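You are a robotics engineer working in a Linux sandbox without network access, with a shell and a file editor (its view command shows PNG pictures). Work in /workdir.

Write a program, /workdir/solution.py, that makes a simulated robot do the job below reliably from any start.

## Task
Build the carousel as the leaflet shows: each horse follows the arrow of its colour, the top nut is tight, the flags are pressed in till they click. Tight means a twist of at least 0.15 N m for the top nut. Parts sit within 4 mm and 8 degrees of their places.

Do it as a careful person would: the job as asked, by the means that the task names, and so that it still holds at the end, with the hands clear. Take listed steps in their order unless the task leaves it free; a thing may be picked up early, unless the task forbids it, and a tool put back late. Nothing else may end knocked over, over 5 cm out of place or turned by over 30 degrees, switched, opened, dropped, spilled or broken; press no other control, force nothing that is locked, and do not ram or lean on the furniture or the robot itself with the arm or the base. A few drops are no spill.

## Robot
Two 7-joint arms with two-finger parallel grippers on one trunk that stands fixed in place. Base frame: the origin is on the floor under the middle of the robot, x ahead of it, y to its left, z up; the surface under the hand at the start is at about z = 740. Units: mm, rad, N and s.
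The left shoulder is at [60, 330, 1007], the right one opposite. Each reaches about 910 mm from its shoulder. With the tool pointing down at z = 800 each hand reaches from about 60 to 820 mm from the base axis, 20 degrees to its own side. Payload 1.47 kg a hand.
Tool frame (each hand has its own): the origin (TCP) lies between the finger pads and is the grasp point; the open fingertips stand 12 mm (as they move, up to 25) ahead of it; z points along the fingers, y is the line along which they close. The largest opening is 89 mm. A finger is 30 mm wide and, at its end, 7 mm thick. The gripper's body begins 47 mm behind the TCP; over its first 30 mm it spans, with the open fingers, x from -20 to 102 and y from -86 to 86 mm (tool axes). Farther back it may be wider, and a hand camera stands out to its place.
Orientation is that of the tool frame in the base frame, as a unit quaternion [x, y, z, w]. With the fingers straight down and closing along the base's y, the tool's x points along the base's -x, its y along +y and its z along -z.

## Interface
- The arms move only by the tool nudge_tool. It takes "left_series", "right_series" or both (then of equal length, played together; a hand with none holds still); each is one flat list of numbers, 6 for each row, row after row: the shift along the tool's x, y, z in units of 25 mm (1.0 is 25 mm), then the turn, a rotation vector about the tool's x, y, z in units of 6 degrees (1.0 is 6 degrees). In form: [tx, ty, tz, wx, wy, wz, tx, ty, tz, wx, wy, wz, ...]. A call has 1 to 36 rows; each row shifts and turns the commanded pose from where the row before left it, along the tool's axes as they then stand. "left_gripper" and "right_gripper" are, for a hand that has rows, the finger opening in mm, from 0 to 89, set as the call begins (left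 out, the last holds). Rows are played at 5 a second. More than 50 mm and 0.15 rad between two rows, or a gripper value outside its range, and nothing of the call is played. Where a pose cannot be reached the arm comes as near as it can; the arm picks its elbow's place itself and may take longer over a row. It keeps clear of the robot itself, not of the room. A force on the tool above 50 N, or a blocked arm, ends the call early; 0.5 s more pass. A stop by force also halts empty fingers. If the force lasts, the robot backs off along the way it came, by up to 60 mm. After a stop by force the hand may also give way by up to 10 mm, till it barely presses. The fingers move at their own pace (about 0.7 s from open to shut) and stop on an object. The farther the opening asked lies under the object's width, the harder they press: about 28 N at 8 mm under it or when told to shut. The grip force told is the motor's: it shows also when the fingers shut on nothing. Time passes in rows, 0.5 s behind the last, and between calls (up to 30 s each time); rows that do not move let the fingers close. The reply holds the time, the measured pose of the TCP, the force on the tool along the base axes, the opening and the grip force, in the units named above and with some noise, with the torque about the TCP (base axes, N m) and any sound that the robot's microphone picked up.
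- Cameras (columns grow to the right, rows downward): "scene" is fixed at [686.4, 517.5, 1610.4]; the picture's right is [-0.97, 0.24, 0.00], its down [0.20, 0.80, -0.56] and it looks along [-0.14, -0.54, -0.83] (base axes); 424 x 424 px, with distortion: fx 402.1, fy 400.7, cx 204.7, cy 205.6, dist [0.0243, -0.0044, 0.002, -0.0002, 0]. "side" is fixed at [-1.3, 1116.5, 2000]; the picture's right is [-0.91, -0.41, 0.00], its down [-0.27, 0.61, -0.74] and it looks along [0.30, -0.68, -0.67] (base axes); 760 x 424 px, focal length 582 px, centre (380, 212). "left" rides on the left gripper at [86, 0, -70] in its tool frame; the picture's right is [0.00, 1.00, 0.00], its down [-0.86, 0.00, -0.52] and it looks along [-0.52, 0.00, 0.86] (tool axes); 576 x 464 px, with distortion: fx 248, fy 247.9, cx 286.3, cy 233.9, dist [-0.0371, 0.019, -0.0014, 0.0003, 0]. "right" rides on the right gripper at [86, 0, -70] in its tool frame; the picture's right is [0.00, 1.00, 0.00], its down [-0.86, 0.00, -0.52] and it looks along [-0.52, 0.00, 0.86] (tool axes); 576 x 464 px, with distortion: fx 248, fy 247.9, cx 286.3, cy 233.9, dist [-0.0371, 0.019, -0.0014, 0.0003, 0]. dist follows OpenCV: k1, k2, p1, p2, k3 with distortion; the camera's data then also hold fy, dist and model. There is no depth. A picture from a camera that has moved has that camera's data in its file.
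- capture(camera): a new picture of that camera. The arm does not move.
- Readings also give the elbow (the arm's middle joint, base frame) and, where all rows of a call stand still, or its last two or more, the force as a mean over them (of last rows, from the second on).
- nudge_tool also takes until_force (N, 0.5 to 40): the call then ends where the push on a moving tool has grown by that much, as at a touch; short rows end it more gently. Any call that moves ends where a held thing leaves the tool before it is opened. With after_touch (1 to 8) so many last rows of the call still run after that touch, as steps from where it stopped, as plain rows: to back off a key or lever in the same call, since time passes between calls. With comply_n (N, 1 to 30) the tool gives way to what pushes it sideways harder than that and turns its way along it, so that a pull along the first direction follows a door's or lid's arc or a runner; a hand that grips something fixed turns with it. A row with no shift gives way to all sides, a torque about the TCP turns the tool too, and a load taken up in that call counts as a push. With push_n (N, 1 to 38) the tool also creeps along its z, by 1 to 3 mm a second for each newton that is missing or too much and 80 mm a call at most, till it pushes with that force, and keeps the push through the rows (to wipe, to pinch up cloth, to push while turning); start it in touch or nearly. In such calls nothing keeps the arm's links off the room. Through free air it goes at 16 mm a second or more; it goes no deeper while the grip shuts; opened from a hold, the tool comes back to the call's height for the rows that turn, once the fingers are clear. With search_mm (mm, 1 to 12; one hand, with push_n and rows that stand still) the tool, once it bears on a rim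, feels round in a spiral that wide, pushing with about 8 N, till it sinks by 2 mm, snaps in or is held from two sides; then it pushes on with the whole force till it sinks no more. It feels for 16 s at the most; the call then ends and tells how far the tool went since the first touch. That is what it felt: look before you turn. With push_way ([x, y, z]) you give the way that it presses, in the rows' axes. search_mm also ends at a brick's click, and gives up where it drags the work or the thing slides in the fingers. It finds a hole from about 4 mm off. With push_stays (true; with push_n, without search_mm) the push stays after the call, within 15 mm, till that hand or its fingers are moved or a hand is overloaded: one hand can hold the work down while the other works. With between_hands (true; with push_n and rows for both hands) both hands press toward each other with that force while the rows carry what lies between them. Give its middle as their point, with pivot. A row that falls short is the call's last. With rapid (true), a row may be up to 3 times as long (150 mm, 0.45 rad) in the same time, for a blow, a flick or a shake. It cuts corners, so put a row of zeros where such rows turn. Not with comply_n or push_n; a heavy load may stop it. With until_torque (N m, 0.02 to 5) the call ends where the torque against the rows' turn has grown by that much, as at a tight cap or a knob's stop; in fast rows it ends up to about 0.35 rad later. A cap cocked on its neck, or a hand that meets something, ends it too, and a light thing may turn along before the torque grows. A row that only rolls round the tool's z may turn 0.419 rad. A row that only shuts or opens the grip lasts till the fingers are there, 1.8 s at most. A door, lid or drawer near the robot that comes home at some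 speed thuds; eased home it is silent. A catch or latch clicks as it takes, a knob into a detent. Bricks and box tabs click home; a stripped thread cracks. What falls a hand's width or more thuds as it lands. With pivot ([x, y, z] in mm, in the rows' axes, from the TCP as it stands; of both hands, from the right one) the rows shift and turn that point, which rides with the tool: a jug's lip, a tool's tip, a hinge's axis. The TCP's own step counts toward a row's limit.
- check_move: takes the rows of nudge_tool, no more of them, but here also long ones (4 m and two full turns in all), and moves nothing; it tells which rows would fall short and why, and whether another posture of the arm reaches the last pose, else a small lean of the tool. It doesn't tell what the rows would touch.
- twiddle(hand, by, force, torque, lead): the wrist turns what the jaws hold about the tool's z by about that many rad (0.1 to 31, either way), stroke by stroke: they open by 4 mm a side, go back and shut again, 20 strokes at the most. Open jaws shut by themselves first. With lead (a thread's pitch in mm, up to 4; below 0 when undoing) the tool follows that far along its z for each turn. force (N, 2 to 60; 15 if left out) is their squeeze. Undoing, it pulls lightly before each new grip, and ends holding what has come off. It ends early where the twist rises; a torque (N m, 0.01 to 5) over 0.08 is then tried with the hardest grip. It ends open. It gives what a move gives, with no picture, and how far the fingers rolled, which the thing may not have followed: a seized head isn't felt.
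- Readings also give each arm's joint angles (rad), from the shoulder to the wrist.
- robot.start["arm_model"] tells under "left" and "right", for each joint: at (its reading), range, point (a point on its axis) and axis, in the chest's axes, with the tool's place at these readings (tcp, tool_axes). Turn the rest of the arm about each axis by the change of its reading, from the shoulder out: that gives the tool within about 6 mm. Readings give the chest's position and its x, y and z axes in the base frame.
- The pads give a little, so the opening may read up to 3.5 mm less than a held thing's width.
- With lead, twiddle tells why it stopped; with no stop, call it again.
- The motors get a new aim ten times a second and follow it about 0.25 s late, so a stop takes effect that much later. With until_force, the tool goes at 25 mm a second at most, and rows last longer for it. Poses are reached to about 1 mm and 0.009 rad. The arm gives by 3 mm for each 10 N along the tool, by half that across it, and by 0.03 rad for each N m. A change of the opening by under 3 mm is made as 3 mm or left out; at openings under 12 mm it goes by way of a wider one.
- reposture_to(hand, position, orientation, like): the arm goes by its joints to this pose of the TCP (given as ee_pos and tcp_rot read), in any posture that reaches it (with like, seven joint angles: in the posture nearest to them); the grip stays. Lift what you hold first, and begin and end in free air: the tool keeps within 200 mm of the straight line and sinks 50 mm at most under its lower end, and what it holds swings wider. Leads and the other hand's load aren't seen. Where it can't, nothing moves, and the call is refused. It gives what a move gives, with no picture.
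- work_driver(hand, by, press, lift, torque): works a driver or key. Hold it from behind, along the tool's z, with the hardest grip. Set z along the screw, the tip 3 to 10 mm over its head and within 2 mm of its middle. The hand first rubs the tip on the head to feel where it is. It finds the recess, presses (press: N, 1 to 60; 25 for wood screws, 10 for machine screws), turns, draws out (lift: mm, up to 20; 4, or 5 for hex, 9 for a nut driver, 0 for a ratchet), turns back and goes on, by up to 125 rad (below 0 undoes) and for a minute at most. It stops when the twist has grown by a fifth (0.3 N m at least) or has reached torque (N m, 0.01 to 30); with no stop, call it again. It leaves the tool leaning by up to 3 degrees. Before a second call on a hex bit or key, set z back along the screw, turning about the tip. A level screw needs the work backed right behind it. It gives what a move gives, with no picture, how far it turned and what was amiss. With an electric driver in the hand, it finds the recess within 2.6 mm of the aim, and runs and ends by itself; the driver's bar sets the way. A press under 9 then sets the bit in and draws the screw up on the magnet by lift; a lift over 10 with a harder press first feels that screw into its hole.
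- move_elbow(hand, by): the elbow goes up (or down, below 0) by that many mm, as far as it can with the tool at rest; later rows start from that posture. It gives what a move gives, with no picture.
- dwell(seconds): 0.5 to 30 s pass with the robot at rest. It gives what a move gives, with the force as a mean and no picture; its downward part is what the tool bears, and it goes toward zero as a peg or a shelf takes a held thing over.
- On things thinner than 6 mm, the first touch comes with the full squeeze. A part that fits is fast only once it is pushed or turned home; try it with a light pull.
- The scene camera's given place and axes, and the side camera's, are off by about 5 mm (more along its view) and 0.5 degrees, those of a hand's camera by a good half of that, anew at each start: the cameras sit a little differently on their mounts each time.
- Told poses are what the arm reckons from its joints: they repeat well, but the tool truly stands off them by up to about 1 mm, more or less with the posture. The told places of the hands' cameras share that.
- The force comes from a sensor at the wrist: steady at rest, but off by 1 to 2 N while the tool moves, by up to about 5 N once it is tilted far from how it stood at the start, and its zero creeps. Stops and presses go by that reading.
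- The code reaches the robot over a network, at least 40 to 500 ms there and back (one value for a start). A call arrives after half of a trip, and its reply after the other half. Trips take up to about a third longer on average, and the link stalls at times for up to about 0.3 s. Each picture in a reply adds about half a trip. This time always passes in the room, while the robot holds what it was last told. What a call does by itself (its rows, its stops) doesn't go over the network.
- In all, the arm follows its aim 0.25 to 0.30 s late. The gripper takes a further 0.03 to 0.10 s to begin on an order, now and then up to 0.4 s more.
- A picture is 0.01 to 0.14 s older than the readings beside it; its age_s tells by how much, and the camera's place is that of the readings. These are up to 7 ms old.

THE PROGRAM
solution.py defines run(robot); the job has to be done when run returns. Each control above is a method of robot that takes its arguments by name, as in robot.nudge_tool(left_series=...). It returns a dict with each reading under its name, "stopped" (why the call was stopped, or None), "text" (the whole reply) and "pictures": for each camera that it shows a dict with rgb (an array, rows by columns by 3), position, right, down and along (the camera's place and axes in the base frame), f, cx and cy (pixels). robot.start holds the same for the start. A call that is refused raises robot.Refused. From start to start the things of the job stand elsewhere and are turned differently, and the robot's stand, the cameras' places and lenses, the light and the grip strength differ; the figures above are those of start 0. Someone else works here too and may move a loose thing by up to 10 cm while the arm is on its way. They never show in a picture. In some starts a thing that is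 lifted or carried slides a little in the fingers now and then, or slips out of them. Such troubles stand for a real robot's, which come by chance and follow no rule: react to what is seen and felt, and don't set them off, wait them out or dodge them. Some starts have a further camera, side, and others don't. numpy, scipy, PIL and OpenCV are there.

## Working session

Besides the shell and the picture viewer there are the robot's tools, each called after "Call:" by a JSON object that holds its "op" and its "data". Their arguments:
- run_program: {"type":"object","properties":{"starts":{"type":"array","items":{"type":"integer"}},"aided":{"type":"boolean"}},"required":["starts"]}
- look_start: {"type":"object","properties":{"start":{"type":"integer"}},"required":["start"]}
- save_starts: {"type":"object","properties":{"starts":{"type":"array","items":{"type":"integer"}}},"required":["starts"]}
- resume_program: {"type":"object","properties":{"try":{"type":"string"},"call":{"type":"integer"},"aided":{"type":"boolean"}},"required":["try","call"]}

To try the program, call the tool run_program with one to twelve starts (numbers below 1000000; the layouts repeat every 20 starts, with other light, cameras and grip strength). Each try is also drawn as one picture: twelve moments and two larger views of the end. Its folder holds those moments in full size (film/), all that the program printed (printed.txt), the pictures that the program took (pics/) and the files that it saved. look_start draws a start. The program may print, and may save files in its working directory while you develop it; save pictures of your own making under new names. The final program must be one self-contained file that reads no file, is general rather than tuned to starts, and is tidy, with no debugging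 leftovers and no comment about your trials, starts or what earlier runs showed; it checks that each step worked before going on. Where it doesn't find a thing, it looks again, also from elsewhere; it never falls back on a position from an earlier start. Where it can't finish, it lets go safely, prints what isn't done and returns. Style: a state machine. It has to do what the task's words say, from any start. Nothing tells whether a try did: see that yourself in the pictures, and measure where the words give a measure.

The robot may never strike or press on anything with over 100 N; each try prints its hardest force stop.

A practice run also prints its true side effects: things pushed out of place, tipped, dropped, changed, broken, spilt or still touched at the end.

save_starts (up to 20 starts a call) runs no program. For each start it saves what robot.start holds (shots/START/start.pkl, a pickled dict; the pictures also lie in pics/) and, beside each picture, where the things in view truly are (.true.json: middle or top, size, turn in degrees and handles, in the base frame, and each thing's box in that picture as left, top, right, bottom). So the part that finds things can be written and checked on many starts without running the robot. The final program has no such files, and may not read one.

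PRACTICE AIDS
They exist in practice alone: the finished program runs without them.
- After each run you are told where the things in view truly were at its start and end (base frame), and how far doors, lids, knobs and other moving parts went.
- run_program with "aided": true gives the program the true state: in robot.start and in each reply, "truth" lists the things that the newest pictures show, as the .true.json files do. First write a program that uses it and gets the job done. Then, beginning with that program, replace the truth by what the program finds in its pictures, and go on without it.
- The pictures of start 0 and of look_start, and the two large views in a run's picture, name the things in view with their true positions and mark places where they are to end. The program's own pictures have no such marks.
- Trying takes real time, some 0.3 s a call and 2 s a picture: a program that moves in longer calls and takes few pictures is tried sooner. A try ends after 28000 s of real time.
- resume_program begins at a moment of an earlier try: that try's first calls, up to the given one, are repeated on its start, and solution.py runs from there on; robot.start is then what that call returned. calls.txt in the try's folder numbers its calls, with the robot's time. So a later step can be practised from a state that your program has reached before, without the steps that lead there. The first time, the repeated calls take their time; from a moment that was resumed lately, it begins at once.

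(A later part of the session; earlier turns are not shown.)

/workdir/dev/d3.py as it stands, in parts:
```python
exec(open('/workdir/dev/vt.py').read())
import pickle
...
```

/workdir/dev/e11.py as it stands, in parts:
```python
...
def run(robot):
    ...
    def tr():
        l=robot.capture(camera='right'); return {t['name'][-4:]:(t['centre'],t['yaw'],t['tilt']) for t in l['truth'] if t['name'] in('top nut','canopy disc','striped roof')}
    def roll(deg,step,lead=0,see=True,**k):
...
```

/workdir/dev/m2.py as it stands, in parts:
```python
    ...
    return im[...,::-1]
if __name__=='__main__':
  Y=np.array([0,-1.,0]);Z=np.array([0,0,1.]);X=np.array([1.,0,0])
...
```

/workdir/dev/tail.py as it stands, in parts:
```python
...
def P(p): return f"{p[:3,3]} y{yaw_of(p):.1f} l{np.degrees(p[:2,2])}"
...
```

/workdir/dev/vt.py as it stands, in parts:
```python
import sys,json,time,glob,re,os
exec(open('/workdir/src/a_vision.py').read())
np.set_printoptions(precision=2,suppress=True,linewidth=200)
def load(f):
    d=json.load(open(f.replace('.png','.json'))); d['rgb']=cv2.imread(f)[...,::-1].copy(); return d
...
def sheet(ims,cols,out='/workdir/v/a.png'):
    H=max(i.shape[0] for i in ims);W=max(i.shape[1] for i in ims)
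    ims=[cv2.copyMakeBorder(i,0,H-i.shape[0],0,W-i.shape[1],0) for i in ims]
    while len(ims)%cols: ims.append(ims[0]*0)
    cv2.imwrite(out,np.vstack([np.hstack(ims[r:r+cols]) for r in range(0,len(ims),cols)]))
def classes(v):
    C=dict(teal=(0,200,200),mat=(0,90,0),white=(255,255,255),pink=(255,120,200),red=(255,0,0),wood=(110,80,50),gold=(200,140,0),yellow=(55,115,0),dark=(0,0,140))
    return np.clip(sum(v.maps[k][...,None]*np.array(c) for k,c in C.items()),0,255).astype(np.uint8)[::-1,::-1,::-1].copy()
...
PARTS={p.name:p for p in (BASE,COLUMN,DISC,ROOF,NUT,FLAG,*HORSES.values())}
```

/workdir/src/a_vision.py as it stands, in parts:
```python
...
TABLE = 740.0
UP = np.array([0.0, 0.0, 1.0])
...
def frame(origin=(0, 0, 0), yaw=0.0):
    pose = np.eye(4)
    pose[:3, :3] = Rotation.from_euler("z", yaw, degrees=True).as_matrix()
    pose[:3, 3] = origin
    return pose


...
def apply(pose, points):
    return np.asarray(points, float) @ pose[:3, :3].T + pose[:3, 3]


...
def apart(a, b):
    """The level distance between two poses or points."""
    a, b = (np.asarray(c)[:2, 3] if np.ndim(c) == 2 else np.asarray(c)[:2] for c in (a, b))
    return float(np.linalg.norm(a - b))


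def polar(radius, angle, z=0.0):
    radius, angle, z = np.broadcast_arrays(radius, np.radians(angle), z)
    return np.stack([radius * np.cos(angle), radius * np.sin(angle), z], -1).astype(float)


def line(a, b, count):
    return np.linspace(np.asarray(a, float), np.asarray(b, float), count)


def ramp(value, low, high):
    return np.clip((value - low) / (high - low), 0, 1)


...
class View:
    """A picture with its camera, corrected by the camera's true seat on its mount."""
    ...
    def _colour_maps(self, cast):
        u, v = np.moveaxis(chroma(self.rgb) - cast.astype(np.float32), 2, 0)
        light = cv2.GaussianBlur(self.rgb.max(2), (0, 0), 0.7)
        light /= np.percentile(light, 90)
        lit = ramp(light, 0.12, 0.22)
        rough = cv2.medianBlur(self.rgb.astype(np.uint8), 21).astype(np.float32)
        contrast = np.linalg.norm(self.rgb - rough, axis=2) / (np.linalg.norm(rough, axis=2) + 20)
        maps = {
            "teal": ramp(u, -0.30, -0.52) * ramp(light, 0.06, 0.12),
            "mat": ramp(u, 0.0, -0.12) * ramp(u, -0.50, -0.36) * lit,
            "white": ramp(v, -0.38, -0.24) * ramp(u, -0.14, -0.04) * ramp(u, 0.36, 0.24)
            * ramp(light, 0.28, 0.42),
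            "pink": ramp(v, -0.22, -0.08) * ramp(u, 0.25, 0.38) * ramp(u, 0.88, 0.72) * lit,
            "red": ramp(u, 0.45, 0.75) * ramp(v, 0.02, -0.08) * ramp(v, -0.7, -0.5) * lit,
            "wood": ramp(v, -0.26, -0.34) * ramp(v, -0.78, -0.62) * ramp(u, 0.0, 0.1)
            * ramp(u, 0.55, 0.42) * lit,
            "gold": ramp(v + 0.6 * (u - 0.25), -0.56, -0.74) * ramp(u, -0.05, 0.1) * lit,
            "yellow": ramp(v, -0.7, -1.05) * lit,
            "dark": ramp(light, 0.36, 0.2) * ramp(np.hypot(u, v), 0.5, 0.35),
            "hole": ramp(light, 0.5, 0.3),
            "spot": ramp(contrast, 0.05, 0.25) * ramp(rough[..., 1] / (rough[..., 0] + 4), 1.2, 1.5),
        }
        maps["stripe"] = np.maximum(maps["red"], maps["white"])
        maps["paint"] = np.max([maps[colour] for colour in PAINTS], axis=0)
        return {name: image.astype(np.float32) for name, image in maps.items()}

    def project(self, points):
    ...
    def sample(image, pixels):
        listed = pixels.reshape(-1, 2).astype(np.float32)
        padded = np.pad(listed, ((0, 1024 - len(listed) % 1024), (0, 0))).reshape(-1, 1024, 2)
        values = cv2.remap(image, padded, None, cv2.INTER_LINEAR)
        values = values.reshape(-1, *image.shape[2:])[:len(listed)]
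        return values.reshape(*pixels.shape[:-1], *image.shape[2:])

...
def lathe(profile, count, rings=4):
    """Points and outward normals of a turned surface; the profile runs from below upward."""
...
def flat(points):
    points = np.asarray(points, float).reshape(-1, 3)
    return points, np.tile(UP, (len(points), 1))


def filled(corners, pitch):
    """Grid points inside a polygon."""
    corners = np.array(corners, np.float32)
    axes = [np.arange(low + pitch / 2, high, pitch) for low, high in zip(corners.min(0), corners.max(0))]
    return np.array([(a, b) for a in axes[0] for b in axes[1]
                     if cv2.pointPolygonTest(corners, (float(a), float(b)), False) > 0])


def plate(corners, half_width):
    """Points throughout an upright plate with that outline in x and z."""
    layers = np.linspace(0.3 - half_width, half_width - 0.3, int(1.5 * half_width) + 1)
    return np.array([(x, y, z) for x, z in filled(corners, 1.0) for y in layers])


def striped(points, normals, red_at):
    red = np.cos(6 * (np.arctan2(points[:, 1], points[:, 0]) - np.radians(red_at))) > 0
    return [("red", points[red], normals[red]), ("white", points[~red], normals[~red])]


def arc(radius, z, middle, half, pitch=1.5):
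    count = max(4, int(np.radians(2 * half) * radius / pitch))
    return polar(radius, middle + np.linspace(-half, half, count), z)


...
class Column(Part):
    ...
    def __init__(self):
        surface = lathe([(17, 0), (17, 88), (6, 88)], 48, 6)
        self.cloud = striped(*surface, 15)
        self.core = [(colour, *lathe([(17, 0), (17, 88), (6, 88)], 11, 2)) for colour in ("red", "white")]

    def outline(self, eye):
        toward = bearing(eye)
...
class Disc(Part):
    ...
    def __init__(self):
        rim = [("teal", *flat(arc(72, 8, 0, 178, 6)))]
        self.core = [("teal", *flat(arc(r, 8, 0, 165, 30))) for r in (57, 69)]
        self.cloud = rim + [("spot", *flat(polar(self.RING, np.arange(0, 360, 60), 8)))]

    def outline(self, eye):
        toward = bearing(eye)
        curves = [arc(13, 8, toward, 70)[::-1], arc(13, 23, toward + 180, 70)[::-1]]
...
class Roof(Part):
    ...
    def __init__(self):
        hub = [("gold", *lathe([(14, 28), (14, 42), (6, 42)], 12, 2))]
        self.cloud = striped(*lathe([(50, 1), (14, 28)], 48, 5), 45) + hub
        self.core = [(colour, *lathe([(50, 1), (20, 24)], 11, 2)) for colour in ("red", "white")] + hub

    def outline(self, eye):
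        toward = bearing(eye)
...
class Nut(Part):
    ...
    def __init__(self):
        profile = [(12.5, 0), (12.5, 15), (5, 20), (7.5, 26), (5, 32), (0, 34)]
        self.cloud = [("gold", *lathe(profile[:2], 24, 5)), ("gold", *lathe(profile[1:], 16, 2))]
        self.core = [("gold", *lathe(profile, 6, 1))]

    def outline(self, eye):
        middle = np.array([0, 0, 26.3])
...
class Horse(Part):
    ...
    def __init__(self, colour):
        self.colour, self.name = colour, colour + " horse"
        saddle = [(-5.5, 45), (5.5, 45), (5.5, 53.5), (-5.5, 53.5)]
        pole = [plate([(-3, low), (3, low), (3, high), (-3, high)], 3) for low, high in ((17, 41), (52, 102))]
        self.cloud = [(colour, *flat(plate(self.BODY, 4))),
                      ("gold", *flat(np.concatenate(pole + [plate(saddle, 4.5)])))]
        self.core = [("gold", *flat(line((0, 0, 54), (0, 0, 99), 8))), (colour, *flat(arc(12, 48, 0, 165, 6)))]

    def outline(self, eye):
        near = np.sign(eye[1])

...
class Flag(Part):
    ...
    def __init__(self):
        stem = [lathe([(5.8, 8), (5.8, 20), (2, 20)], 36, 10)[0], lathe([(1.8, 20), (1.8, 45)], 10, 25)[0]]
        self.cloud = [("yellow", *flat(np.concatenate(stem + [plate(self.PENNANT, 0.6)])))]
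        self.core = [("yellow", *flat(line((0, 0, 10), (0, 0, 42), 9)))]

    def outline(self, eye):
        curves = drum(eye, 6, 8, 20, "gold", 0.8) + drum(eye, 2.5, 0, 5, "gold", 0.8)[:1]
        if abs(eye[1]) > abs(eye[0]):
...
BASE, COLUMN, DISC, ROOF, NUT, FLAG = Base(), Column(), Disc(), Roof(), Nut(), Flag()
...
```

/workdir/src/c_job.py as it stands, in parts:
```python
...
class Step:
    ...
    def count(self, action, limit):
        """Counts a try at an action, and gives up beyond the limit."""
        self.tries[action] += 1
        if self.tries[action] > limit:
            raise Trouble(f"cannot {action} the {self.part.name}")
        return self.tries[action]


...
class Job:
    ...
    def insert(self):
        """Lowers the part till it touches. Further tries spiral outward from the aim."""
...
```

```bash
cd /workdir && cat > dev/h1.py <<'E'
exec(open('dev/vt.py').read())
import pickle
ims=[]
for k,(tool,d) in enumerate(pickle.load(open('runs/020_start1/hand.pkl','rb'))):
    v=View.__new__(View); v.__dict__.update(d)
    a,z=np.meshgrid(np.arange(-130,130,.6),np.arange(-260,40,.6))
    pts=np.stack([a,0*a,z],-1) if k==0 else np.stack([0*a+(15),a,z],-1)
    if k and apply(np.linalg.inv(tool),v.eye)[0]<0: pts[...,0]=-15
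    px=v.project(apply(tool,pts)).astype(np.float32)
    im=cv2.remap(np.clip((v.rgb/255.)**.7*255,0,255).astype(np.uint8),px,None,cv2.INTER_CUBIC)[...,::-1].copy()
    for g in range(-120,121,20):
        x=int((g+130)/.6); im[:,x]=im[:,x]*.6+np.array([0,0,100]); cv2.putText(im,str(g),(x-12,490),0,.33,(255,0,0))
    for g in range(-240,40,20):
        y=int((g+260)/.6); im[y]=im[y]*.6+np.array([0,0,100]); cv2.putText(im,str(g),(0,y),0,.35,(255,0,0))
    ims.append(im); print(apply(np.linalg.inv(tool),v.eye))
sheet(ims,3)
E
python3 dev/h1.py
```

```text
[  -0.7  -325.3  -103.95]
[ 324.9     0.27 -105.77]
[ 325.1    -0.09 -105.87]
```

View /workdir/v/a.png

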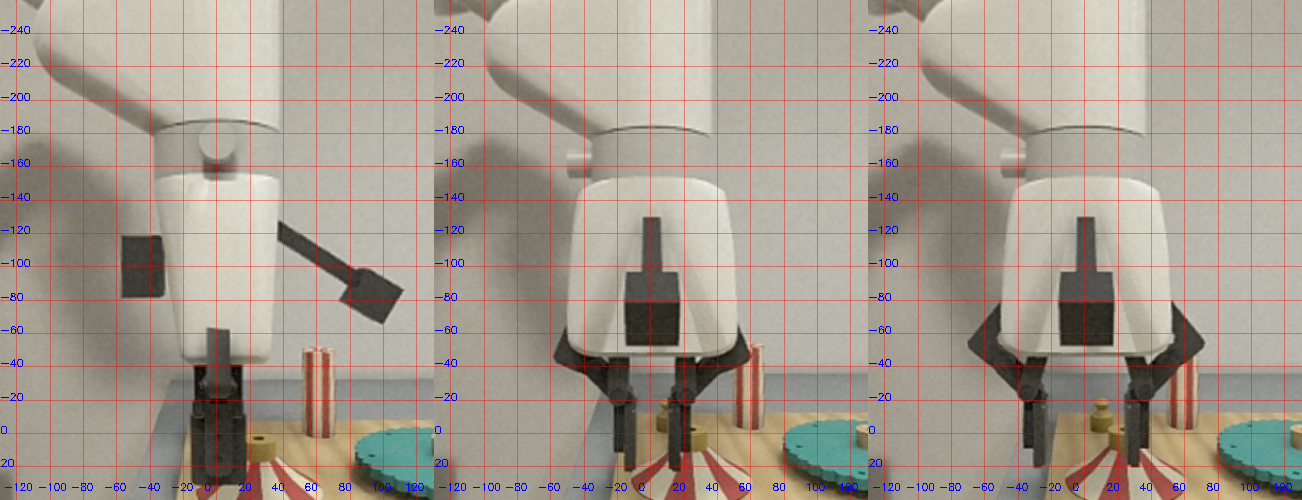

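```bash
cd /workdir && python3 - <<'E'
p='src/a_vision.py'; s=open(p).read()
def rep(a,b):
    global s
    assert s.count(a)==1,a
    s=s.replace(a,b)
rep('''def striped(points''','''def spun(profile, pitch=2.0):
    """Points throughout a turned body; the profile runs from below upward."""
    rings = filled([(0, profile[0][1])] + profile + [(0, profile[-1][1])], pitch)
    return np.concatenate([arc(radius, z, 0, 180, pitch) for radius, z in rings])


def block(xs, ys, zs, pitch=4.0):
    """Points throughout a box."""
    axes = [np.linspace(low, high, int(abs(high - low) / pitch) + 2) for low, high in (xs, ys, zs)]
    return np.stack(np.meshgrid(*axes), -1).reshape(-1, 3)


def striped(points''')
rep('''        self.core = [(colour, *lathe([(17, 0), (17, 88), (6, 88)], 11, 2)) for colour in ("red", "white")]
''','''        self.core = [(colour, *lathe([(17, 0), (17, 88), (6, 88)], 11, 2)) for colour in ("red", "white")]
        self.solid = [("stripe", spun([(17, 0), (17, 88)]))]
''')
rep('''        self.cloud = rim + [("spot", *flat(polar(self.RING, np.arange(0, 360, 60), 8)))]
''','''        self.cloud = rim + [("spot", *flat(polar(self.RING, np.arange(0, 360, 60), 8)))]
        plank = spun([(75, 0), (75, 8)])
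        self.solid = [("teal", plank[np.hypot(*plank.T[:2]) > 40]), ("wood", spun([(13, 8), (13, 23)]))]
''')
rep('''        self.core = [(colour, *lathe([(50, 1), (20, 24)], 11, 2)) for colour in ("red", "white")] + hub
''','''        self.core = [(colour, *lathe([(50, 1), (20, 24)], 11, 2)) for colour in ("red", "white")] + hub
        self.solid = [("stripe", spun([(50, 0), (16, 27)])), ("gold", spun([(14, 28), (14, 42)]))]
''')
rep('''        self.core = [("gold", *lathe(profile, 6, 1))]
''','''        self.core = [("gold", *lathe(profile, 6, 1))]
        self.solid = [("gold", spun(profile))]
''')
rep('''        self.core = [("gold", *flat(line((0, 0, 54), (0, 0, 99), 8))), (colour, *flat(arc(12, 48, 0, 165, 6)))]
''','''        self.core = [("gold", *flat(line((0, 0, 54), (0, 0, 99), 8))), (colour, *flat(arc(12, 48, 0, 165, 6)))]
        gold = np.concatenate([self.cloud[1][1], plate([(-3, 0), (3, 0), (3, 17), (-3, 17)], 3)])
        self.solid = [(colour, self.cloud[0][1]), ("gold", gold)]
''')
rep('''        self.core = [("yellow", *flat(line((0, 0, 10), (0, 0, 42), 9)))]
''','''        self.core = [("yellow", *flat(line((0, 0, 10), (0, 0, 42), 9)))]
        profile = [(2.5, 0), (2.5, 8), (6, 8), (6, 20), (2, 20), (2, 45)]
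        self.solid = [("yellow", np.concatenate([spun(profile, 1.0)] + 3 * [plate(self.PENNANT, 0.6)]))]
''')
open(p,'w').write(s)
open('src/a_vision2.py','w').write('''

# ---------------------------------------------------------------- parts that have fallen

UNSEEN = 0.3


class Hull:
    """Rates poses of any attitude by how well a part fits into its colours in several views."""

    def __init__(self, part, known):
        self.part, self.known, self.sights = part, known, []
        self.random = np.random.default_rng(0)
        self.middle = np.concatenate([points for _, points in part.solid]).mean(0)

    def add(self, view):
        """Takes in a view, but for what the fingers and the known parts may hide in it."""
        hidden, near = view.maps["dark"], np.ones((5, 5), np.uint8)
        for other, pose in self.known:
            for colour, points in other.solid:
                mask = np.zeros_like(hidden)
                columns, rows = np.clip(view.project(apply(pose, points)), 0, np.array(mask.shape[::-1]) - 1).T
                mask[rows.astype(int), columns.astype(int)] = 1
                hidden = np.maximum(hidden, cv2.dilate(mask, near) * cv2.dilate(view.maps[colour], near))
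        self.sights.append((view, [(view.maps[colour] - UNSEEN) * (1 - hidden) for colour, _ in self.part.solid]))

    def shown(self, group, points, blur):
        values = [view.sample(cv2.GaussianBlur(maps[group], (0, 0), blur), view.project(points))
                  for view, maps in self.sights]
        return np.mean(values, axis=0) + UNSEEN

    def rate(self, turns, middles, blur, count):
        values = []
        for group, (_, points) in enumerate(self.part.solid):
            some = points[self.random.choice(len(points), count)] - self.middle
            points = middles[:, None] + some @ turns.as_matrix().transpose(0, 2, 1)
            values.append(np.mean(self.shown(group, points, blur) * (points[..., 2] > TABLE - 2), axis=1))
        return np.prod(np.maximum(values, 1e-3), axis=0) ** (1 / len(values))

    def anneal(self, turns, middles, steps):
        """Lets the best poses breed, in ever smaller steps. Gives the best one after its rating."""
        for step in steps:
            parents = self.random.integers(len(middles), size=1500)
            sizes = step * self.random.uniform(0.2, 1, (1500, 1))
            twist = Rotation.from_rotvec(self.random.normal(size=(1500, 3)) * sizes * [0.03, 0.03, 0.1])
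            turns, middles = turns[parents] * twist, middles[parents] + self.random.normal(size=(1500, 3)) * sizes
            values = self.rate(turns, middles, 0.3 + 0.3 * step, 60 if step > 2 else 150)
            best = np.argsort(-values)[:60]
            turns, middles = turns[best], middles[best]
        pose = frame(middles[0])
        pose[:3, :3] = turns[0].as_matrix()
        return float(values[best[0]]), pose @ frame(-self.middle)

    def refine(self, pose):
        turns = Rotation.from_matrix(pose[None, :3, :3])
        return self.anneal(turns, apply(pose, [self.middle]), np.geomspace(2, 0.4, 6))

    def find(self, place):
        """The best pose within some 200 mm of a place, after its rating."""
        cells = block((-200, 200), (-200, 200), (0, 140), 5) + np.r_[place[:2], TABLE + 2]
        guesses = []
        for group, (_, points) in enumerate(self.part.solid):
            odds = np.maximum(self.shown(group, cells, 1.0), 1e-3).astype(float) ** 8
            turns = Rotation.random(15000, random_state=group)
            inner = points[self.random.choice(len(points), 15000)] - self.middle
            guesses.append((turns, cells[self.random.choice(len(cells), 15000, p=odds / odds.sum())] - turns.apply(inner)))
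        turns, middles = Rotation.concatenate([g[0] for g in guesses]), np.concatenate([g[1] for g in guesses])
        values, found = self.rate(turns, middles, 2.0, 25), []
        for _ in range(4):
            lead = np.argmax(values)
            axes = turns.apply(UP)
            alike = (np.linalg.norm(middles - middles[lead], axis=1) < 30) & (axes @ axes[lead] > 0)
            best = np.argsort(-values * alike)[:20]
            found.append(self.anneal(turns[best], middles[best], np.geomspace(7, 1.5, 6)))
            values[alike] = 0
        return self.refine(max(found, key=lambda item: item[0])[1])
''')
E
cat > dev/f1.py <<'E'
exec(open('dev/vt.py').read()); exec(open('src/a_vision2.py').read())
import pickle
def mkview(d,cast):
    v=View.__new__(View); v.__dict__.update(d); v.rgb=v.rgb.astype(np.float32); v.linear=(v.rgb/255)**2.2; v.maps=v._colour_maps(cast); return v
TN={'column':'striped column','roof':'striped roof','flag':'flag peg'}
def crop(v,part,pose,c,box=200,r=70):
    p=v.project(c); x0,y0=(p-r).astype(int); sc=box/(2*r)
    M=np.array([[sc,0,-x0*sc],[0,sc,-y0*sc]]); im=cv2.warpAffine(np.clip(v.rgb*1.2,0,255).astype(np.uint8),M,(box,box),flags=cv2.INTER_CUBIC)[...,::-1].copy()
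    for (_,pts),col in zip(part.solid,((255,0,0),(0,0,255))):
        m=np.zeros((box,box),np.uint8); q=((v.project(apply(pose,pts))-[x0,y0])*sc).round().astype(int); q=q[np.all((q>=0)&(q<box),1)]; m[q[:,1],q[:,0]]=1
        m=cv2.morphologyEx(m,cv2.MORPH_CLOSE,np.ones((5,5))); e=cv2.dilate(m,np.ones((3,3)))-m; im[e>0]=(im[e>0]*.3+np.array(col)*.7)
    return im
if __name__=='__main__':
  ims=[]
  for st in sys.argv[1].split(','):
    D=pickle.load(open(f'runs/020_start{st}/drops.pkl','rb')); prev=[]
    for d in D:
        part=PARTS[d['part']]
        tr=[t for v in d['views'] for t in v['truth'] if t['name']==TN.get(part.name,part.name)]
        known=[(PARTS[k],p) for k,l in d['loose'].items() for p in l]
        tr=[t for t in tr if all(k is not part or apart(t['centre'],p)>5 or t.get('tilt',0)>5 for k,p in known)]
        if len(sys.argv)>2 and not any(w in part.name for w in sys.argv[2].split(',')): continue
        vs=[mkview(v,d['cast']) for v in d['views']]
        t0=time.time(); h=Hull(part,known+prev)
        for v in vs: h.add(v)
        val,pose=h.find(d['place']); c=apply(pose,(0,0,part.height/2))
        if val>.5: prev.append((part,pose))
        t=tr[-1] if tr else None
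        print(st,part.name,f'{val:.2f} c',c,f'tilt {np.degrees(np.arccos(pose[2,2])):.0f}','| T',t and (t['centre'],t.get('tilt')),'err',t and c-t['centre'],'from',round(apart(d['place'],t['centre'])) if t else '',f'{time.time()-t0:.1f}s',flush=True)
        ims.append(crop(vs[0],part,pose,np.array(t['centre']) if t else c)); cv2.putText(ims[-1],f'{st} {val:.2f}',(2,12),0,.45,(0,0,0))
  sheet(ims,6)
E
python3 dev/f1.py 0,1,2,3,4,5 horse,flag
```

```text
0 white horse 0.51 c [790.42 249.77 872.64] tilt 115 | T ([574.0, 91.0, 794.0], 31) err [216.42 158.77  78.64] from 61 5.2s
0 teal horse 0.43 c [ 689.97 -154.76  766.62] tilt 64 | T ([639.0, 39.0, 819.0], 0) err [  50.97 -193.76  -52.38] from 40 4.8s
0 pink horse 0.52 c [512.47 150.21 802.07] tilt 0 | T ([512.0, 151.0, 800.0], 0) err [ 0.47 -0.79  2.07] from 30 4.3s
0 flag 0.75 c [681.52 126.36 760.46] tilt 117 | T ([678.0, 121.0, 759.0], 112) err [3.52 5.36 1.46] from 24 2.1s
0 flag 0.61 c [658.15 182.3  775.07] tilt 2 | T ([678.0, 121.0, 759.0], 112) err [-19.85  61.3   16.07] from 58 2.1s
1 white horse 0.50 c [664.92 262.39 900.41] tilt 69 | T ([566.0, 245.0, 783.0], 110) err [ 98.92  17.39 117.41] from 148 5.0s
1 teal horse 0.60 c [543.69 102.44 754.38] tilt 94 | T ([543.0, 103.0, 753.0], 90) err [ 0.69 -0.56  1.38] from 68 4.6s
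1 pink horse 0.53 c [590.94 124.99 759.56] tilt 98 | T ([592.0, 126.0, 758.0], 96) err [-1.06 -1.01  1.56] from 44 4.7s
1 flag 0.76 c [652.11 -88.96 752.27] tilt 106 | T ([657.0, -85.0, 753.0], 90) err [-4.89 -3.96 -0.73] from 100 2.0s
2 white horse 0.51 c [766.31 216.1  886.15] tilt 97 | T ([557.0, 96.0, 800.0], 0) err [209.31 120.1   86.15] from 94 4.7s
2 teal horse 0.60 c [595.39 127.72 801.02] tilt 0 | T ([596.0, 128.0, 800.0], 0) err [-0.61 -0.28  1.02] from 32 4.4s
2 pink horse 0.55 c [623.13  56.58 819.08] tilt 0 | T ([624.0, 57.0, 819.0], 0) err [-0.87 -0.42  0.08] from 27 4.6s
2 flag 0.68 c [638.65 100.83 762.49] tilt 37 | T ([640.0, 100.0, 767.0], 62) err [-1.35  0.83 -4.51] from 92 2.0s
3 white horse 0.54 c [560.22 120.97 795.85] tilt 178 | T ([560.0, 121.0, 800.0], 0) err [ 0.22 -0.03 -4.15] from 87 4.6s
3 teal horse 0.41 c [ 671.48 -142.85  768.64] tilt 120 | T ([623.0, -4.0, 772.0], 90) err [  48.48 -138.85   -3.36] from 25 4.3s
3 pink horse 0.36 c [559.22 105.97 793.59] tilt 155 | T ([554.0, 104.0, 772.0], 81) err [ 5.22  1.97 21.59] from 28 4.7s
3 flag 0.47 c [688.04  20.45 751.57] tilt 103 | T ([693.0, 22.0, 753.0], 90) err [-4.96 -1.55 -1.43] from 111 2.2s
4 white horse 0.50 c [692.53 263.16 886.93] tilt 69 | T ([561.0, 162.0, 798.0], 19) err [131.53 101.16  88.93] from 97 5.3s
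4 teal horse 0.41 c [519.04 234.17 769.75] tilt 70 | T ([572.0, 178.0, 800.0], 7) err [-52.96  56.17 -30.25] from 60 5.1s
4 pink horse 0.32 c [844.73 261.2  866.42] tilt 116 | T ([632.0, 48.0, 819.0], 0) err [212.73 213.2   47.42] from 26 6.1s
4 flag 0.67 c [556.26 -70.86 751.65] tilt 96 | T ([561.0, -74.0, 753.0], 90) err [-4.74  3.14 -1.35] from 32 2.2s
5 white horse 0.49 c [735.74 312.   863.86] tilt 113 | T ([566.0, 225.0, 814.0], 3) err [169.74  87.    49.86] from 97 4.9s
5 teal horse 0.41 c [ 663.07 -138.94  772.67] tilt 61 | T ([636.0, 47.0, 819.0], 0) err [  27.07 -185.94  -46.33] from 37 4.5s
5 pink horse 0.48 c [586.78  87.01 815.7 ] tilt 179 | T ([588.0, 87.0, 819.0], 0) err [-1.22  0.01 -3.3 ] from 27 4.9s
5 flag 0.71 c [707.49  39.94 754.47] tilt 70 | T ([708.0, 34.0, 753.0], 90) err [-0.51  5.94  1.47] from 130 2.1s
```

View /workdir/v/a.png

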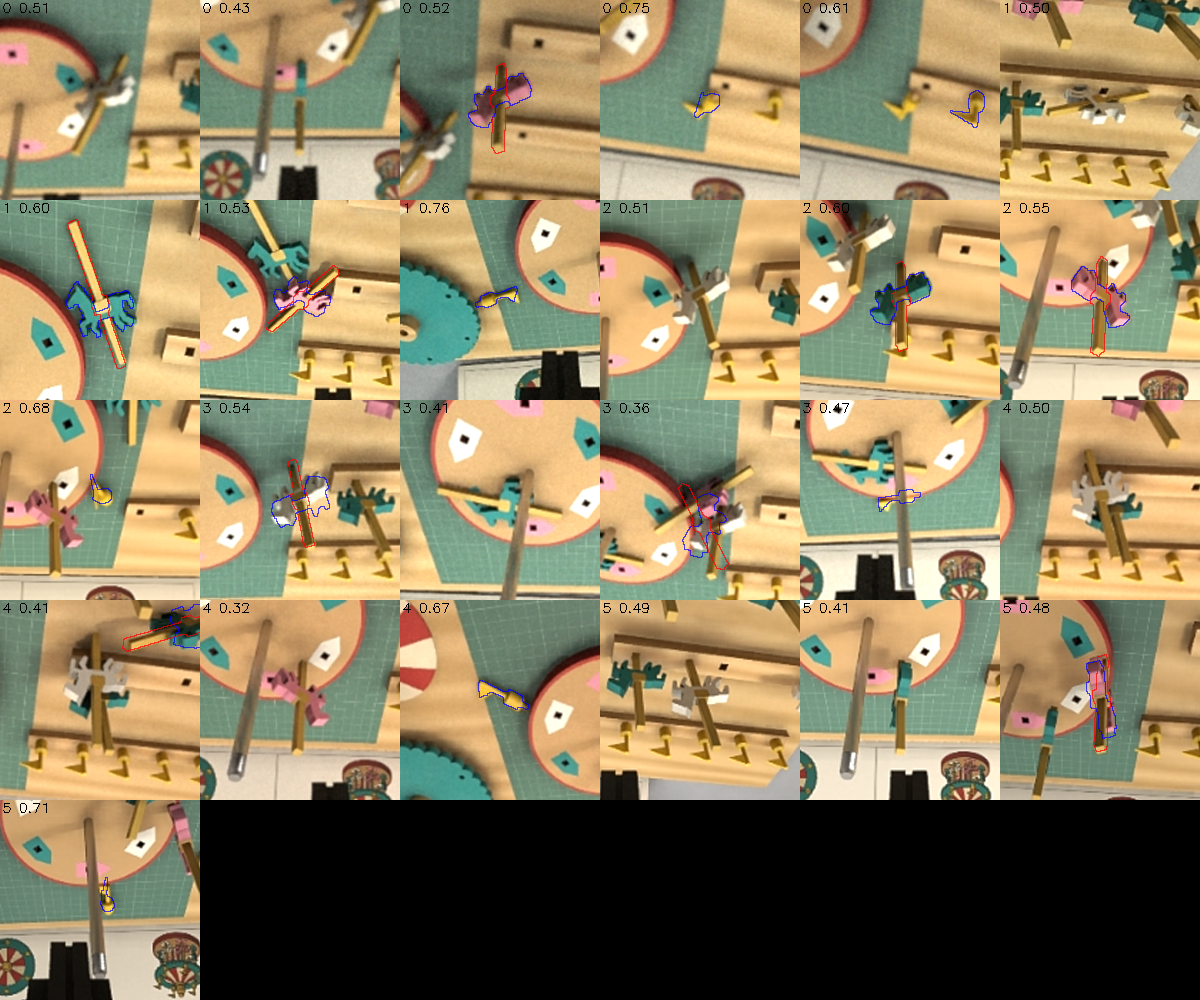

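```bash
cd /workdir && cat > dev/f2.py <<'E'
import sys; sys.path.insert(0,'dev')
src=open('dev/f1.py').read().split("if __name__")[0]; exec(src)
ims=[]
for st,i in ((1,0),(1,1),(1,2),(3,1),(0,0),(2,3)):
    d=pickle.load(open(f'runs/020_start{st}/drops.pkl','rb'))[i]; part=PARTS[d['part']]
    known=[(PARTS[k],p) for k,l in d['loose'].items() for p in l]
    tr=[t for v in d['views'] for t in v['truth'] if t['name']==TN.get(part.name,part.name)]
    c=np.array([t for t in tr if all(k is not part or apart(t['centre'],p)>5 for k,p in known)][-1]['centre'])
    for k in (0,1,2):
        v=mkview(d['views'][k],d['cast']); p=v.project(c); r=60; sc=200/(2*r); M=np.array([[sc,0,-(p[0]-r)*sc],[0,sc,-(p[1]-r)*sc]])
        ims.append(cv2.warpAffine(v.rgb.astype(np.uint8),M,(200,200),flags=cv2.INTER_CUBIC)[...,::-1])
        ims.append(cv2.warpAffine(classes(v)[::-1,::-1].copy(),M,(200,200),flags=cv2.INTER_CUBIC))
sheet(ims,6)
E
python3 dev/f2.py
```

```text
(no output)
```

View /workdir/v/a.png

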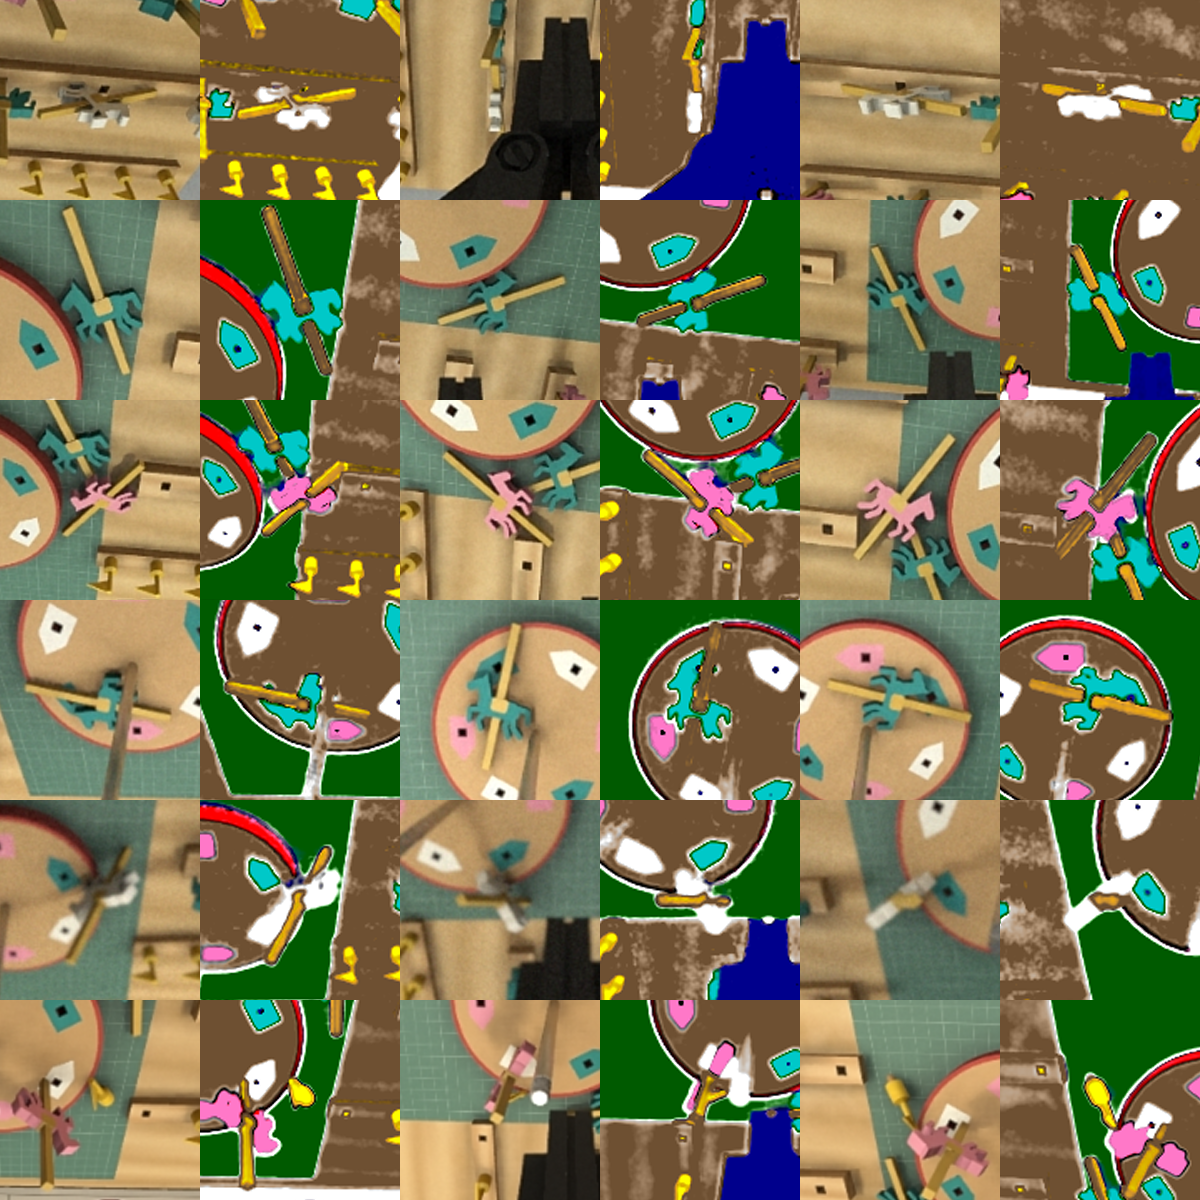

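```bash
cd /workdir && python3 - <<'E'
p='src/a_vision.py'; s=open(p).read()
def rep(a,b):
    global s
    assert s.count(a)==1,a
    s=s.replace(a,b)
rep('''            "yellow": ramp(v, -0.7, -1.05) * lit,
''','''            "warmth": ramp(v + 0.6 * (u - 0.25), -0.2, -1.0) * lit,
            "yellow": ramp(v, -0.7, -1.05) * lit,
''')
open(p,'w').write(s)
open('src/a_vision2.py','w').write('''

# ---------------------------------------------------------------- parts that have fallen

UNSEEN = 0.35


def standing_out(image, size):
    """What is left of a map without its areas wider than size."""
    kernel = cv2.getStructuringElement(cv2.MORPH_ELLIPSE, (int(size) | 1,) * 2)
    return image - cv2.morphologyEx(cv2.blur(image, (3, 3)), cv2.MORPH_OPEN, kernel)


class Hull:
    """Finds a part in any attitude, by how much of its colours it explains in several views."""

    def __init__(self, part, known):
        self.part, self.known, self.sights = part, known, []
        self.random = np.random.default_rng(0)
        self.middle = np.concatenate([points for _, points in part.solid]).mean(0)
        self.samples = [self.random.permutation(points) - self.middle for _, points in part.solid]

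    def add(self, view, place):
        """Takes in a view of a place, but for what the fingers and the known parts may hide in it."""
        hidden, near = view.maps["dark"], np.ones((5, 5), np.uint8)
        for other, pose in self.known:
            for colour, points in other.solid:
                mask = np.zeros_like(hidden)
                columns, rows = np.clip(view.project(apply(pose, points)), 0, np.array(mask.shape[::-1]) - 1).T
                mask[rows.astype(int), columns.astype(int)] = 1
                hidden = np.maximum(hidden, cv2.dilate(mask, near) * cv2.dilate(view.maps[colour], near))
        scale, images = view.focal[0] / np.linalg.norm(view.eye - place), []
        for colour, _ in self.part.solid:
            image = view.maps[colour]
            if colour == "gold" and self.part.slender:
                image = ramp(standing_out(view.maps["warmth"], 15 * scale), 0.03, 0.2)
            elif self.part.slender:
                image = standing_out(image, 36 * scale)
            images.append(((image - UNSEEN) * (1 - hidden)).astype(np.float32))
        self.sights.append((view, images))

    def rate(self, turns, middles, blur, count, cell=None):
        """For each pose: how well the points' colours are shown (0 to 1), or with cell the area explained."""
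        values, spins = np.zeros((len(self.samples), len(middles))), turns.as_matrix().transpose(0, 2, 1)
        for group, samples in enumerate(self.samples):
            points = middles[:, None] + samples[:count] @ spins
            for view, images in self.sights:
                pixels = view.project(points)
                shown = view.sample(cv2.GaussianBlur(images[group], (0, 0), blur), pixels)
                shown[points[..., 2] < TABLE - 2] = -UNSEEN
                if cell:
                    scales = view.focal[0] * cell / ((middles - view.eye) @ view.camera[:3, 2])
                    cells = ((pixels - pixels[:, :1]) / scales[:, None, None] + 0.5) // 1 % 48 @ [1, 48]
                    cells = cells.astype(int) + 48 * 48 * np.arange(len(middles))[:, None]
                    values[group] += np.sum(shown / np.bincount(cells.ravel())[cells], axis=1)
                else:
                    values[group] += shown.mean(1) + UNSEEN
        values /= len(self.sights)
        return values.sum(0) if cell else np.prod(np.maximum(values, 1e-3), axis=0) ** (1 / len(values))

    def anneal(self, turns, middles, steps, brood, count, cell=None):
        """Lets the best poses breed, in ever smaller steps. Gives the best rating and the last parents."""
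        swing = 1.2 / max(self.part.height, 2 * self.part.radius) * np.array([1, 1, 0]) + [0, 0, 0.08]
        for step in steps:
            parents = self.random.integers(len(middles), size=brood)
            sizes = step * self.random.uniform(0.1, 1, (brood, 1))
            turns = turns[parents] * Rotation.from_rotvec(self.random.normal(size=(brood, 3)) * sizes * swing * 2)
            middles = middles[parents] + self.random.normal(size=(brood, 3)) * sizes
            values = self.rate(turns, middles, 0.3 + 0.3 * step, count, cell)
            best = np.argsort(-values)[:brood // 25]
            turns, middles = turns[best], middles[best]
        return values.max(), turns, middles

    def polish(self, turns, middles, steps):
        return self.anneal(turns, middles, steps, 200, 400, max(self.part.height, 2 * self.part.radius) / 35)

    def refine(self, pose):
        """The best pose close to a pose, after how well its colours are shown."""
        start = Rotation.from_matrix(pose[None, :3, :3]), apply(pose, [self.middle])
        _, turns, middles = self.polish(*start, np.geomspace(2, 0.4, 8))
        pose = frame(middles.mean(0))
        pose[:3, :3] = turns.mean().as_matrix()
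        return self.rate(turns, middles, 0.5, 400).mean(), pose @ frame(-self.middle)

    def find(self, place):
        """The best pose within some 200 mm of a place, after how well its colours are shown."""
        cells = block((-200, 200), (-200, 200), (0, 140), 4) + np.r_[place[:2], TABLE + 2]
        odds = np.mean([view.sample(images[0], view.project(cells)) for view, images in self.sights], axis=0)
        odds = np.maximum(odds.astype(float), 1e-3) ** 4
        turns = Rotation.random(30000, random_state=0)
        turns = turns[turns.apply(UP)[:, 2] > -0.6]
        inner = self.random.choice(self.samples[0], len(turns))
        middles = self.random.choice(cells, len(turns), p=odds / odds.sum()) - turns.apply(inner)
        values, found = self.rate(turns, middles, 2.0, 25), []
        for _ in range(10):
            lead, axes = np.argmax(values), turns.apply(UP)
            alike = (np.linalg.norm(middles - middles[lead], axis=1) < 30) & (axes @ axes[lead] > 0.7)
            best = np.argsort(-values * alike)[:12]
            found.append(self.anneal(turns[best], middles[best], (5, 3.5, 2.5), 500, 50))
            values[alike] = 0
        found.sort(key=lambda item: -item[0])
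        rolls = Rotation.from_rotvec(np.linspace(0, 2 * np.pi, 20)[:, None] * UP)
        found = [self.polish(turns * rolls, middles, (3, 3, 2, 1.5)) for _, turns, middles in found[:5]]
        _, turns, middles = max(found, key=lambda item: item[0] * (item[1][0].apply(UP)[2] > -0.7))
        pose = frame(middles[0])
        pose[:3, :3] = turns[0].as_matrix()
        return self.refine(pose @ frame(-self.middle))
''')
p='dev/f1.py'; s=open(p).read()
rep("h.add(v)","h.add(v,np.r_[d['place'][:2],770])")
rep("        if val>.5: prev","        if part is FLAG and d is not D[3]: continue\n        if val>.5: prev")
open(p,'w').write(s)
E
python3 dev/f1.py 0,1,2,3,4,5 horse,flag
```

```text
0 white horse 0.73 c [573.52  93.53 788.69] tilt 31 | T ([574.0, 91.0, 794.0], 31) err [-0.48  2.53 -5.31] from 61 6.0s
0 teal horse 0.52 c [828.5  197.83 878.33] tilt 104 | T ([639.0, 39.0, 819.0], 0) err [189.5  158.83  59.33] from 40 6.1s
0 pink horse 0.77 c [512.39 150.16 802.26] tilt 0 | T ([512.0, 151.0, 800.0], 0) err [ 0.39 -0.84  2.26] from 30 5.5s
0 flag 0.71 c [680.12 127.3  759.3 ] tilt 126 | T ([678.0, 121.0, 759.0], 112) err [2.12 6.3  0.3 ] from 24 3.1s
1 white horse 0.64 c [567.52 243.9  784.58] tilt 110 | T ([566.0, 245.0, 783.0], 110) err [ 1.52 -1.1   1.58] from 148 5.7s
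1 teal horse 0.70 c [543.87 102.97 753.02] tilt 92 | T ([543.0, 103.0, 753.0], 90) err [ 0.87 -0.03  0.02] from 68 5.7s
1 pink horse 0.84 c [591.2  125.84 759.67] tilt 93 | T ([592.0, 126.0, 758.0], 96) err [-0.8  -0.16  1.67] from 44 5.5s
1 flag 0.74 c [650.67 -89.37 754.13] tilt 85 | T ([657.0, -85.0, 753.0], 90) err [-6.33 -4.37  1.13] from 100 2.9s
2 white horse 0.72 c [556.47  96.25 801.74] tilt 1 | T ([557.0, 96.0, 800.0], 0) err [-0.53  0.25  1.74] from 94 5.8s
2 teal horse 0.68 c [596.12 127.86 799.33] tilt 2 | T ([596.0, 128.0, 800.0], 0) err [ 0.12 -0.14 -0.67] from 32 5.5s
2 pink horse 0.71 c [623.94  57.22 819.05] tilt 0 | T ([624.0, 57.0, 819.0], 0) err [-0.06  0.22  0.05] from 27 5.6s
2 flag 0.69 c [636.61 100.36 760.38] tilt 58 | T ([640.0, 100.0, 767.0], 62) err [-3.39  0.36 -6.62] from 92 3.1s
3 white horse 0.77 c [560.91 120.37 800.79] tilt 1 | T ([560.0, 121.0, 800.0], 0) err [ 0.91 -0.63  0.79] from 87 5.5s
3 teal horse 0.69 c [623.15  -3.72 771.18] tilt 87 | T ([623.0, -4.0, 772.0], 90) err [ 0.15  0.28 -0.82] from 25 5.5s
3 pink horse 0.59 c [553.09 104.09 769.52] tilt 82 | T ([554.0, 104.0, 772.0], 81) err [-0.91  0.09 -2.48] from 28 5.5s
3 flag 0.48 c [686.61  20.97 753.25] tilt 82 | T ([693.0, 22.0, 753.0], 90) err [-6.39 -1.03  0.25] from 111 2.9s
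4 white horse 0.67 c [560.97 163.16 795.73] tilt 23 | T ([561.0, 162.0, 798.0], 19) err [-0.03  1.16 -2.27] from 97 5.6s
4 teal horse 0.60 c [518.87 236.21 770.95] tilt 109 | T ([572.0, 178.0, 800.0], 7) err [-53.13  58.21 -29.05] from 60 5.2s
4 pink horse 0.71 c [631.98  47.21 818.88] tilt 0 | T ([632.0, 48.0, 819.0], 0) err [-0.02 -0.79 -0.12] from 26 5.3s
4 flag 0.66 c [556.49 -69.64 753.75] tilt 76 | T ([561.0, -74.0, 753.0], 90) err [-4.51  4.36  0.75] from 32 3.0s
5 white horse 0.73 c [565.84 225.27 813.15] tilt 3 | T ([566.0, 225.0, 814.0], 3) err [-0.16  0.27 -0.85] from 97 5.3s
5 teal horse 0.61 c [775.54 -55.08 779.68] tilt 23 | T ([636.0, 47.0, 819.0], 0) err [ 139.54 -102.08  -39.32] from 37 5.2s
5 pink horse 0.73 c [587.71  87.37 817.94] tilt 0 | T ([588.0, 87.0, 819.0], 0) err [-0.29  0.37 -1.06] from 27 5.3s
5 flag 0.68 c [707.64  40.47 753.65] tilt 78 | T ([708.0, 34.0, 753.0], 90) err [-0.36  6.47  0.65] from 130 2.9s
```

View /workdir/v/a.png

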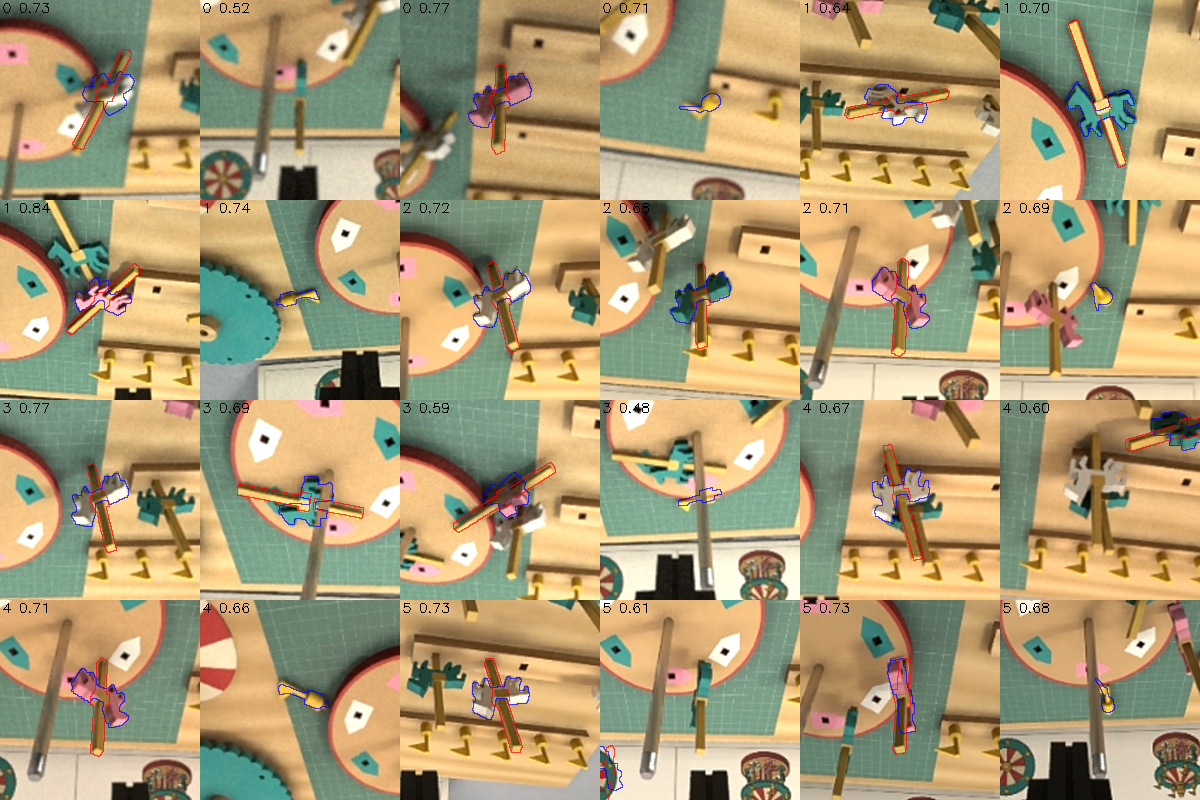

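```bash
cd /workdir && cat > dev/f3.py <<'E'
src=open('dev/f1.py').read().split("if __name__")[0]; exec(src)
ims=[]
for st,i,c,yaw in ((0,1,(639,39,768),-4),(5,1,(636,47,768),0)):
    d=pickle.load(open(f'runs/020_start{st}/drops.pkl','rb'))[i]; part=PARTS[d['part']]
    known=[(PARTS[k],p) for k,l in d['loose'].items() for p in l]
    h=Hull(part,known)
    for v in d['views']: h.add(mkview(v,d['cast']),np.r_[d['place'][:2],770])
    print([t for v in d['views'] for t in v['truth'] if t['name']==part.name][-1])
    for y in (yaw,yaw+180):
        v,p=h.refine(frame(c,y)); print(v,P(p),h.rate(Rotation.from_matrix(p[None,:3,:3]),apply(p,[h.middle]),.5,400,2.9))
    v,p=h.find(d['place']); print(v,P(p),h.rate(Rotation.from_matrix(p[None,:3,:3]),apply(p,[h.middle]),.5,400,2.9))
    for v,images in h.sights:
        ims.append(cv2.resize(np.clip(np.dstack([images[0],images[0]*0,images[1]])*255+90,0,255).astype(np.uint8),None,fx=.6,fy=.6))
sheet(ims,4)
E
python3 dev/f3.py
```

```text
{'name': 'teal horse', 'centre': [639.0, 39.0, 819.0], 'size': [48.0, 8.0, 102.0], 'yaw': -4.0, 'tilt': 0, 'foot_top_z': [768.0, 870.0]}
0.5953065968414194 [639.67  40.12 768.96] yaw -7.8 lean [-0.75 -0.72] [21.32]
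0.5554778048046005 [638.71  40.45 769.72] yaw -179.5 lean [-0.17 -0.9 ] [17.23]
0.5029701699938857 [874.41 231.26 859.07] yaw -59.8 lean [-43.09 -32.43] [16.12]
{'name': 'teal horse', 'centre': [636.0, 47.0, 819.0], 'size': [48.0, 8.0, 102.0], 'yaw': -10.0, 'tilt': 0, 'foot_top_z': [768.0, 870.0]}
0.6943495530940673 [636.68  47.62 766.7 ] yaw -13.3 lean [-0.8  -0.54] [34.1]
0.6468833216422598 [637.02  48.66 767.38] yaw 172.5 lean [-1.18 -1.38] [28.26]
0.6129546298329873 [801.78 -70.05 737.83] yaw 25.1 lean [-29.4   16.27] [19.62]
```

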